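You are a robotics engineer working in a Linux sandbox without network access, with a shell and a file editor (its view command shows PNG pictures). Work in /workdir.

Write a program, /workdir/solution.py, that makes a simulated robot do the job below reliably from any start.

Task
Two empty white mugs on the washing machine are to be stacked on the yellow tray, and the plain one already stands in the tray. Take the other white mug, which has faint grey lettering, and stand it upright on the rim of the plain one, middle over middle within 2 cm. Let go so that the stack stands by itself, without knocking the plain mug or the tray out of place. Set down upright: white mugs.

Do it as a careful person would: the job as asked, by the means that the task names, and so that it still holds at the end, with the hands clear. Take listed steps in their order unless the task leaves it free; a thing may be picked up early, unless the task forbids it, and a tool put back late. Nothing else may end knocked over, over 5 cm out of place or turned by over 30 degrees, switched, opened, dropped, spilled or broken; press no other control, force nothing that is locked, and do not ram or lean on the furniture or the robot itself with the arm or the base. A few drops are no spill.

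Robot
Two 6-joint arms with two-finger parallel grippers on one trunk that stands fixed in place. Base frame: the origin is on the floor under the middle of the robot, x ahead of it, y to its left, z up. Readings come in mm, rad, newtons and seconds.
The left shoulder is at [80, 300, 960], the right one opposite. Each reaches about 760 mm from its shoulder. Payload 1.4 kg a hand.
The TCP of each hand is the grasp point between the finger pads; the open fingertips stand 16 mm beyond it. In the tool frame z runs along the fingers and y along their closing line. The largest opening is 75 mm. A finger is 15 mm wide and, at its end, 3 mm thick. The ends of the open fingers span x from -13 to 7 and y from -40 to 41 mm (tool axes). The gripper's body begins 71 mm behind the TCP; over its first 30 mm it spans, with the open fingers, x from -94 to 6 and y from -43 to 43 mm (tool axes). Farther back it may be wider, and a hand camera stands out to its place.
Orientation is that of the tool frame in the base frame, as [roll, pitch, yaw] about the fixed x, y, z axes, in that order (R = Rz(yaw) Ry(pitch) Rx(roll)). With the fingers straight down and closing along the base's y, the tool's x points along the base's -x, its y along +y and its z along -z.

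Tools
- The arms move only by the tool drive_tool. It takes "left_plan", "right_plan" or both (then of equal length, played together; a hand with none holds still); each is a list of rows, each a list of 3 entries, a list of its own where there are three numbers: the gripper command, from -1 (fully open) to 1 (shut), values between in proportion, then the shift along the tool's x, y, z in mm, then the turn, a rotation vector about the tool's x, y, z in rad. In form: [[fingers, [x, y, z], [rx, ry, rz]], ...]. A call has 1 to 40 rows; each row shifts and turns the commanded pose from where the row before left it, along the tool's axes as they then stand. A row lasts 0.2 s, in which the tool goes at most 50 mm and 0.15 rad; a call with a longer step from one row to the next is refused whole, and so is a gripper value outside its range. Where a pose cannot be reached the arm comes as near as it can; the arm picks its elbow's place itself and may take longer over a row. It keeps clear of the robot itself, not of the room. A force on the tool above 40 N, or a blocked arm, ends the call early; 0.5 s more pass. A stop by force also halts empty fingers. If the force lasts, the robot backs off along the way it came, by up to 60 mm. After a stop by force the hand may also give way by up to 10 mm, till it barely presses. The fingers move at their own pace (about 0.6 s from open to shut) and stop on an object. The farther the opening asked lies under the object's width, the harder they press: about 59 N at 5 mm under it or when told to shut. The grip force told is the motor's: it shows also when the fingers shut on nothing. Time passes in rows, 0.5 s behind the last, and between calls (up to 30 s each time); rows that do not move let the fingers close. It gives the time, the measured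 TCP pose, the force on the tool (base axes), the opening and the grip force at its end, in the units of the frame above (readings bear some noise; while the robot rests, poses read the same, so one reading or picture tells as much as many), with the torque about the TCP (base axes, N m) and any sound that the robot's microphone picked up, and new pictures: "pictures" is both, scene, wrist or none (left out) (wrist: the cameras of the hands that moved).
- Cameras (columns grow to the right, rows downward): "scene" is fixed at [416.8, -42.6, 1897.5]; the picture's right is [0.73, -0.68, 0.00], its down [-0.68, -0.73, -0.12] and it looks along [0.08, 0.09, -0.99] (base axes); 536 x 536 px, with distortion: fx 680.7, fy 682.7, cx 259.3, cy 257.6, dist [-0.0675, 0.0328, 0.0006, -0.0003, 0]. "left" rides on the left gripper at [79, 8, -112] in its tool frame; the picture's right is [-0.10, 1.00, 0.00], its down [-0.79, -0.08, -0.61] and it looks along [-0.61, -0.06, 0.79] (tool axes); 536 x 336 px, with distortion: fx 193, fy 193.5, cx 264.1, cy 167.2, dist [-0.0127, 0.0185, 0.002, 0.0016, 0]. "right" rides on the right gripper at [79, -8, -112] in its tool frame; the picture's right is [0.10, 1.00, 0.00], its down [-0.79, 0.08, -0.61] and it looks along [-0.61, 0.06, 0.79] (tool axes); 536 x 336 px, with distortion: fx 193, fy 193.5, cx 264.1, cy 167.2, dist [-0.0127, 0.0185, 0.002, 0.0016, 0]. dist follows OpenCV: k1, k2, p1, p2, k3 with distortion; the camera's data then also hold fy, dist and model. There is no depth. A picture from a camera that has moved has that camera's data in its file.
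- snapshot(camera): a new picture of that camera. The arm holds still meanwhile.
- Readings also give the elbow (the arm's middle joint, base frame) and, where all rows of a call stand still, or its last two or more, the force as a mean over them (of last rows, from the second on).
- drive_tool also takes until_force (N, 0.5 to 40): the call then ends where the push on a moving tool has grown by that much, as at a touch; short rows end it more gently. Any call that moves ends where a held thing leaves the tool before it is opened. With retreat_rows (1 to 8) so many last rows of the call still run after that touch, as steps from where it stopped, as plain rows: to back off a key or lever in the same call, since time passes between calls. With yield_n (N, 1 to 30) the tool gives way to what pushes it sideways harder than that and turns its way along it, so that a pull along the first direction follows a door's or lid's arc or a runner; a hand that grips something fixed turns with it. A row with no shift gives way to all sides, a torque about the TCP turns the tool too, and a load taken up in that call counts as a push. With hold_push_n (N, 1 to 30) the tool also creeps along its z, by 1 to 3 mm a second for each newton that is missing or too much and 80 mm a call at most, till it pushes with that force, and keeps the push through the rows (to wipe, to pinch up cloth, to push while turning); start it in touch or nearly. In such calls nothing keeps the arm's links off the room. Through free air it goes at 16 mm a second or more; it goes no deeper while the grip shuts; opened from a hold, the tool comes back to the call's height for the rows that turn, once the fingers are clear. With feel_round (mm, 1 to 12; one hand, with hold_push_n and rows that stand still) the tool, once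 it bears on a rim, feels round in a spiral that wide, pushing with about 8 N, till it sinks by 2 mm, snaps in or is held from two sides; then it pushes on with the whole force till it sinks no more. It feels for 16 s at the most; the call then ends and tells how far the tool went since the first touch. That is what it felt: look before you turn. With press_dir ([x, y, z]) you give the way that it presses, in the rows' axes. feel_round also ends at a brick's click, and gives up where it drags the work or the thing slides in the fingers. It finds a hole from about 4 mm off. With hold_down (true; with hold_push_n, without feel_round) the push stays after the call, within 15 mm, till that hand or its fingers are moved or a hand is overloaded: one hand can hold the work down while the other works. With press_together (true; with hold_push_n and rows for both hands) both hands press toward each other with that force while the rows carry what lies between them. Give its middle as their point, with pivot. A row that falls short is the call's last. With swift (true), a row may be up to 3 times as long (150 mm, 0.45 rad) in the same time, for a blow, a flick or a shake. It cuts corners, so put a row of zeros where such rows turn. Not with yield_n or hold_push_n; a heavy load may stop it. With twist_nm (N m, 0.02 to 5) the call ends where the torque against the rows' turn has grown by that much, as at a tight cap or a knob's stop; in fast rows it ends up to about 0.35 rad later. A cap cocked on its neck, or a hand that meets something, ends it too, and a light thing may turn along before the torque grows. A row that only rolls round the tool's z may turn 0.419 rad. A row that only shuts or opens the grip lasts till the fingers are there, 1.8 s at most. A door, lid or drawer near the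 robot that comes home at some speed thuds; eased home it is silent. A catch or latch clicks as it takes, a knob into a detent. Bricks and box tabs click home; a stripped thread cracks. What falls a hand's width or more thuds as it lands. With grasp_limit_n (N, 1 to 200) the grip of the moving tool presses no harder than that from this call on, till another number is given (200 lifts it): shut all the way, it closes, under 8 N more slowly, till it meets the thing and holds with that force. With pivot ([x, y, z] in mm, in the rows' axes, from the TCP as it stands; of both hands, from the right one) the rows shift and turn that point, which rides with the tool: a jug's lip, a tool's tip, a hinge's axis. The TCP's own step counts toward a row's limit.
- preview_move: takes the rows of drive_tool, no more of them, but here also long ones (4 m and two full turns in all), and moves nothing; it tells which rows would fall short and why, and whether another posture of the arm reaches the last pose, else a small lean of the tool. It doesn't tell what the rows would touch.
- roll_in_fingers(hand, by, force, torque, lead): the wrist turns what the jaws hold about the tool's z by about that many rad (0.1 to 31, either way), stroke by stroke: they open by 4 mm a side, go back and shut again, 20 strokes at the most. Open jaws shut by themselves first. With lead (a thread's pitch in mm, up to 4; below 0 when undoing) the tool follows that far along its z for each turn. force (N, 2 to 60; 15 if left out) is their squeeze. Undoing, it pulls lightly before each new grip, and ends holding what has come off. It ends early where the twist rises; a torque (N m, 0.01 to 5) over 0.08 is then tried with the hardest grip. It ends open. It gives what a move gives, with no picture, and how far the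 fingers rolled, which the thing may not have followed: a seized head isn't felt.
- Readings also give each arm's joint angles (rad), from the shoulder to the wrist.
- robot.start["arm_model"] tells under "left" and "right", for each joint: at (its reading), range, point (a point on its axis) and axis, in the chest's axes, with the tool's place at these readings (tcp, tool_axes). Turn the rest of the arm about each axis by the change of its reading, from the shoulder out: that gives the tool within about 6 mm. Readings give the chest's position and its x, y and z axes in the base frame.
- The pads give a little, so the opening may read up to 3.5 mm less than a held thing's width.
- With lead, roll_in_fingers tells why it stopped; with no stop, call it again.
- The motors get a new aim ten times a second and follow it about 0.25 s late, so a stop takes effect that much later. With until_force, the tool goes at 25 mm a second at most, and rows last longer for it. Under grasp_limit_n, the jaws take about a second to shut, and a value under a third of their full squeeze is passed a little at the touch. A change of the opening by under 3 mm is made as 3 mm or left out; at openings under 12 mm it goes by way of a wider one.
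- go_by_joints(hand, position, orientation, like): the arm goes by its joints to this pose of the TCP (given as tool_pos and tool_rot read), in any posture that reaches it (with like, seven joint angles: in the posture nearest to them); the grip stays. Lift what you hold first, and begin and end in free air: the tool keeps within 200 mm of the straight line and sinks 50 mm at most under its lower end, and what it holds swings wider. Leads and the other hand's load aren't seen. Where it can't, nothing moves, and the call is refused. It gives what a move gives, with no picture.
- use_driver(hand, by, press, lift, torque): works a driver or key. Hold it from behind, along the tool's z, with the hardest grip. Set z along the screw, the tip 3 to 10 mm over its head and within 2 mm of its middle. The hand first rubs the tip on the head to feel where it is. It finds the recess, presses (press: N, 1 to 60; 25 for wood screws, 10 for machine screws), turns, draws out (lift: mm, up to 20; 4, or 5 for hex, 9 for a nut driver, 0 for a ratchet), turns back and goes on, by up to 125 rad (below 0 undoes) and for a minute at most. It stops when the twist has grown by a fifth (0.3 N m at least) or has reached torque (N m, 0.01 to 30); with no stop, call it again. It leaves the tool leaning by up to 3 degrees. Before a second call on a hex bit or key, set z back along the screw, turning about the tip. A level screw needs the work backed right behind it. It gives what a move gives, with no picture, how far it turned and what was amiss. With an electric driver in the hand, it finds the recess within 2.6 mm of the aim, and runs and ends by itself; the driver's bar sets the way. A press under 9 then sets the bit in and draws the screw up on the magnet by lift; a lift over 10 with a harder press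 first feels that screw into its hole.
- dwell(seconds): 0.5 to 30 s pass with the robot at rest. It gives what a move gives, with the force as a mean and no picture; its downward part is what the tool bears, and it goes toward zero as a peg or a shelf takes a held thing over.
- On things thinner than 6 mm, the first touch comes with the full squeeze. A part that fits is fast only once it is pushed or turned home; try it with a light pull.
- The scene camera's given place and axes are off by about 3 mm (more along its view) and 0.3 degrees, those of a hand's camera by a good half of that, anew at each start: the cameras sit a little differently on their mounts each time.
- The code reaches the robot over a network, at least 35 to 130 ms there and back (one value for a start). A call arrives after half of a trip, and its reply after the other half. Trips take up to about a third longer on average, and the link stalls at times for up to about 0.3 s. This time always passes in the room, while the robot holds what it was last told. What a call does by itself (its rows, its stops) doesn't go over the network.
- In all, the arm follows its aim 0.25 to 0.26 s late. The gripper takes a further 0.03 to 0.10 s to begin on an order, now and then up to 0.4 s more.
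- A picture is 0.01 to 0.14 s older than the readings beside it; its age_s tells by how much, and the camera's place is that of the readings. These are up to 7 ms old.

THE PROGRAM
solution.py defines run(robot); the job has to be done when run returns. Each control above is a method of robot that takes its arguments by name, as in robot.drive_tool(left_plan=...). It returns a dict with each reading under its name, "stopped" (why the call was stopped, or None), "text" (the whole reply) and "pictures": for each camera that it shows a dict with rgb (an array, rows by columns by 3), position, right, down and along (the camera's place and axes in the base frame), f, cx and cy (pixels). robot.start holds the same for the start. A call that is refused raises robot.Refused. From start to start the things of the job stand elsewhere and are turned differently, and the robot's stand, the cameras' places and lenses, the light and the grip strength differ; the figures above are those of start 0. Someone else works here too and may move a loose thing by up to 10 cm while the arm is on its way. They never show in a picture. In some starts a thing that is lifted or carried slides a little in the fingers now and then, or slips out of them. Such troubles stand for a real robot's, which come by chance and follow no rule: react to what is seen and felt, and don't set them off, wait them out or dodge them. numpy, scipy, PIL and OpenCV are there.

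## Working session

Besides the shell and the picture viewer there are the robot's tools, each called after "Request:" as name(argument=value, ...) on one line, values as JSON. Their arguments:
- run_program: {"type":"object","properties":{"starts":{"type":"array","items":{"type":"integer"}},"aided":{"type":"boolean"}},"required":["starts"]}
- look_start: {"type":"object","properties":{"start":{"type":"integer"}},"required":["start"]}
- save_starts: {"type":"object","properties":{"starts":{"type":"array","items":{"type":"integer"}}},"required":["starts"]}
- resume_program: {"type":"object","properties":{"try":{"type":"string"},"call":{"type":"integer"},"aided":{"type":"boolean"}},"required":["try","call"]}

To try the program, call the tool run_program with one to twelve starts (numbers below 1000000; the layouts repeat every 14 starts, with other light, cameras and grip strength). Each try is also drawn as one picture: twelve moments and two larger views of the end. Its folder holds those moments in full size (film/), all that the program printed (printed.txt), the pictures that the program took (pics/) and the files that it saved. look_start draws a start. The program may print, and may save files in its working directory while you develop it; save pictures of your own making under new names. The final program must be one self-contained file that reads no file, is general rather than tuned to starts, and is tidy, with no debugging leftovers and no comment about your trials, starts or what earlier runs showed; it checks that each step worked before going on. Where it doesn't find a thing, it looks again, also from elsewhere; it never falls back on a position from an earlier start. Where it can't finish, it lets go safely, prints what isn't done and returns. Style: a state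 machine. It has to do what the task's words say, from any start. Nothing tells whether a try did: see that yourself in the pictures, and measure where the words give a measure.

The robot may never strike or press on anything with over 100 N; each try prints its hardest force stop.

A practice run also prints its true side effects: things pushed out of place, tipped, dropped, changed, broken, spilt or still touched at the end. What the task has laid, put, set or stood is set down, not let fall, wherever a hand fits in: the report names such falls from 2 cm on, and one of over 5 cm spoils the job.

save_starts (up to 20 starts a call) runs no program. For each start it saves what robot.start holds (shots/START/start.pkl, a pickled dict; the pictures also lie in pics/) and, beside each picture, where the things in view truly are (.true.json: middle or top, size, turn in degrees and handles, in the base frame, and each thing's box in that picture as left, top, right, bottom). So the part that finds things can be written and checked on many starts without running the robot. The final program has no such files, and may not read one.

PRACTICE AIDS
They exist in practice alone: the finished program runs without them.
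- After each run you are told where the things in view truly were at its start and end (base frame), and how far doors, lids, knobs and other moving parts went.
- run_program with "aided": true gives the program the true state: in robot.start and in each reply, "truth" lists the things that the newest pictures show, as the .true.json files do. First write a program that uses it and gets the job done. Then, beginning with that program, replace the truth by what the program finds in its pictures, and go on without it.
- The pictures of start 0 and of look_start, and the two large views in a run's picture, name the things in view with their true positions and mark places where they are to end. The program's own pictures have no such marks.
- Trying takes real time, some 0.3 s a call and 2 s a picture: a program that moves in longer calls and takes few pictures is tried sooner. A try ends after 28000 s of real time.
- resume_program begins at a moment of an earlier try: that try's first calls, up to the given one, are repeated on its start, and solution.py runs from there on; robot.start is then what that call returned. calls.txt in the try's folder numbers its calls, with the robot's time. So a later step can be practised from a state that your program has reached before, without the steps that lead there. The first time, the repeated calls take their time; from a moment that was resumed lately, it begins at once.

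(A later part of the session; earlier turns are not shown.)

View /workdir/runs/037_start453/film.png

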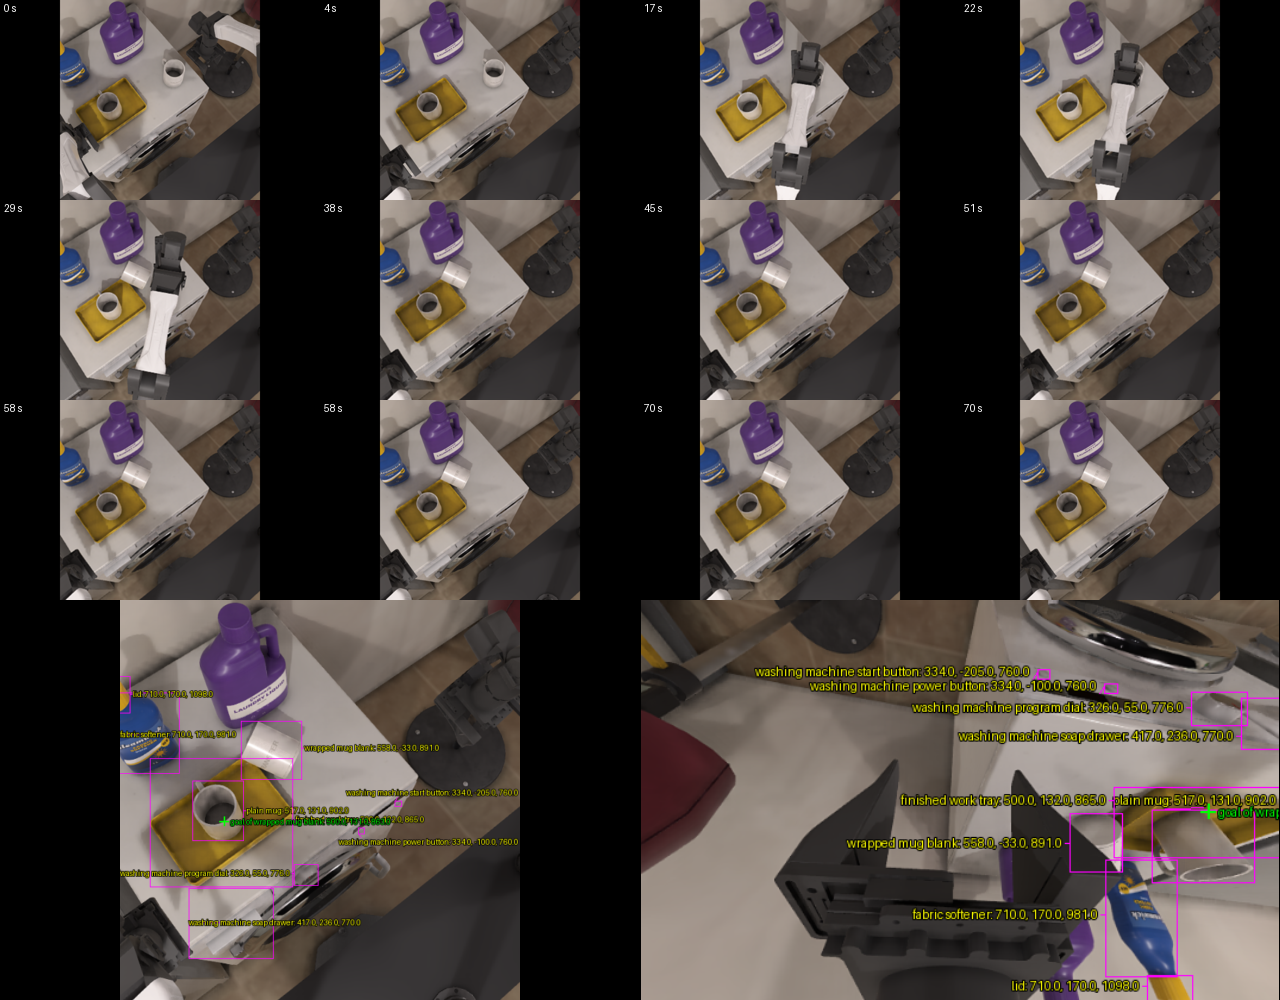

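View /tmp/ends.png

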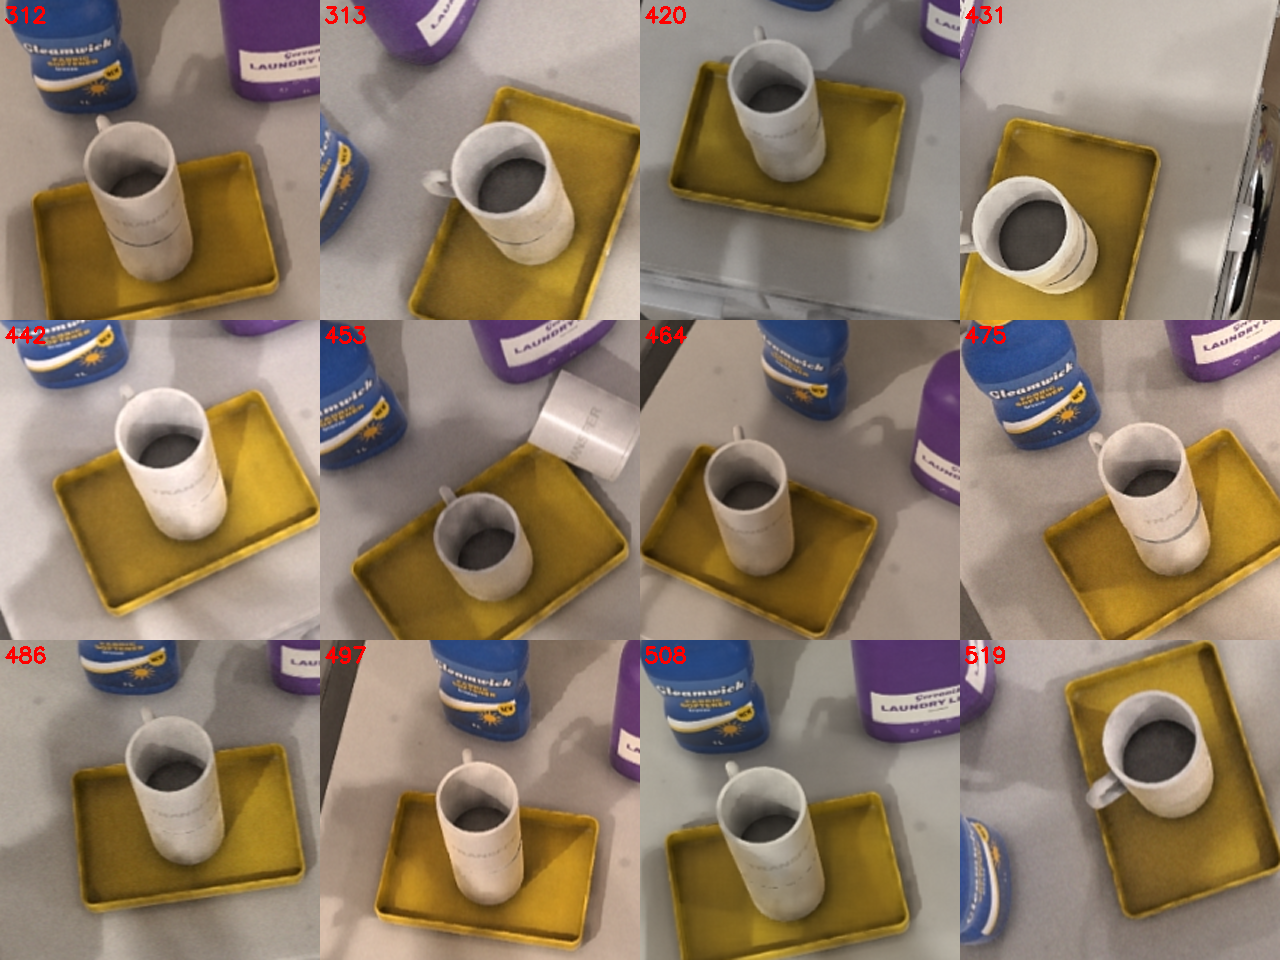

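```bash
cd /workdir && for d in runs/036_* runs/037_*; do echo "== $d $(cmp -s $d/solution.py solution.py && echo same-as-final)"; cat $d/printed.txt; done; grep -nE "open\(|pickle|imread|imwrite|truth|np\.load|np\.save" solution.py; python3 -m py_compile solution.py && echo compiles
```

```text
== runs/036_start300 same-as-final
Setback: the hand's camera did not find the mug where it had been seen
Done: the mug stands on the plain one, 2 mm from its middle.
== runs/036_start301 same-as-final
Setback: the mug was lost from its place as the fingers came down
Done: the mug stands on the plain one, 1 mm from its middle.
== runs/036_start302 same-as-final
Done: the mug stands on the plain one, 3 mm from its middle.
== runs/036_start303 same-as-final
Setback: the hand's camera did not find the mug where it had been seen
Setback: the arm halted (stopped in row 8 (left hand): the held thing left the tool; the commanded pose is now the measured one)
Done: the mug stands on the plain one, 2 mm from its middle.
== runs/036_start304 same-as-final
Done: the mug stands on the plain one, 2 mm from its middle.
== runs/036_start305 same-as-final
Done: the mug stands on the plain one, 1 mm from its middle.
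== runs/036_start306 same-as-final
Setback: the mug was lost from its place as the fingers came down
Done: the mug stands on the plain one, 3 mm from its middle.
== runs/036_start307 same-as-final
Setback: the mug was lost from its place as the fingers came down
Done: the mug stands on the plain one, 1 mm from its middle.
== runs/036_start308 same-as-final
Done: the mug stands on the plain one, 1 mm from its middle.
== runs/036_start309 same-as-final
Setback: the mug slid too far in the fingers as it was lifted
Done: the mug stands on the plain one, 2 mm from its middle.
== runs/036_start310 same-as-final
Done: the mug stands on the plain one, 1 mm from its middle.
== runs/036_start311 same-as-final
Done: the mug stands on the plain one, 2 mm from its middle.
== runs/037_start312 same-as-final
Done: the mug stands on the plain one, 2 mm from its middle.
== runs/037_start313 same-as-final
Done: the mug stands on the plain one, 1 mm from its middle.
== runs/037_start420 same-as-final
Setback: the arm halted (stopped in row 8 (left hand): the held thing left the tool; the commanded pose is now the measured one)
Done: the mug stands on the plain one, 4 mm from its middle.
== runs/037_start431 same-as-final
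Done: the mug stands on the plain one, 2 mm from its middle.
== runs/037_start442 same-as-final
Done: the mug stands on the plain one, 1 mm from its middle.
== runs/037_start453 same-as-final
Setback: the arm halted (stopped in row 7 (left hand): the held thing left the tool; the commanded pose is now the measured one)
Setback: the two mugs were not both found standing upright
Setback: the two mugs were not both found standing upright
Setback: the two mugs were not both found standing upright
Not done: the lettered mug does not stand on the middle of the plain one. Last setback: the two mugs were not both found standing upright.
== runs/037_start464 same-as-final
Done: the mug stands on the plain one, 1 mm from its middle.
== runs/037_start475 same-as-final
Done: the mug stands on the plain one, 4 mm from its middle.
== runs/037_start486 same-as-final
Done: the mug stands on the plain one, 1 mm from its middle.
== runs/037_start497 same-as-final
Setback: the arm halted (stopped in row 7 (left hand): the held thing left the tool; the commanded pose is now the measured one)
Done: the mug stands on the plain one, 1 mm from its middle.
== runs/037_start508 same-as-final
Done: the mug stands on the plain one, 0 mm from its middle.
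== runs/037_start519 same-as-final
Done: the mug stands on the plain one, 2 mm from its middle.
compiles
```

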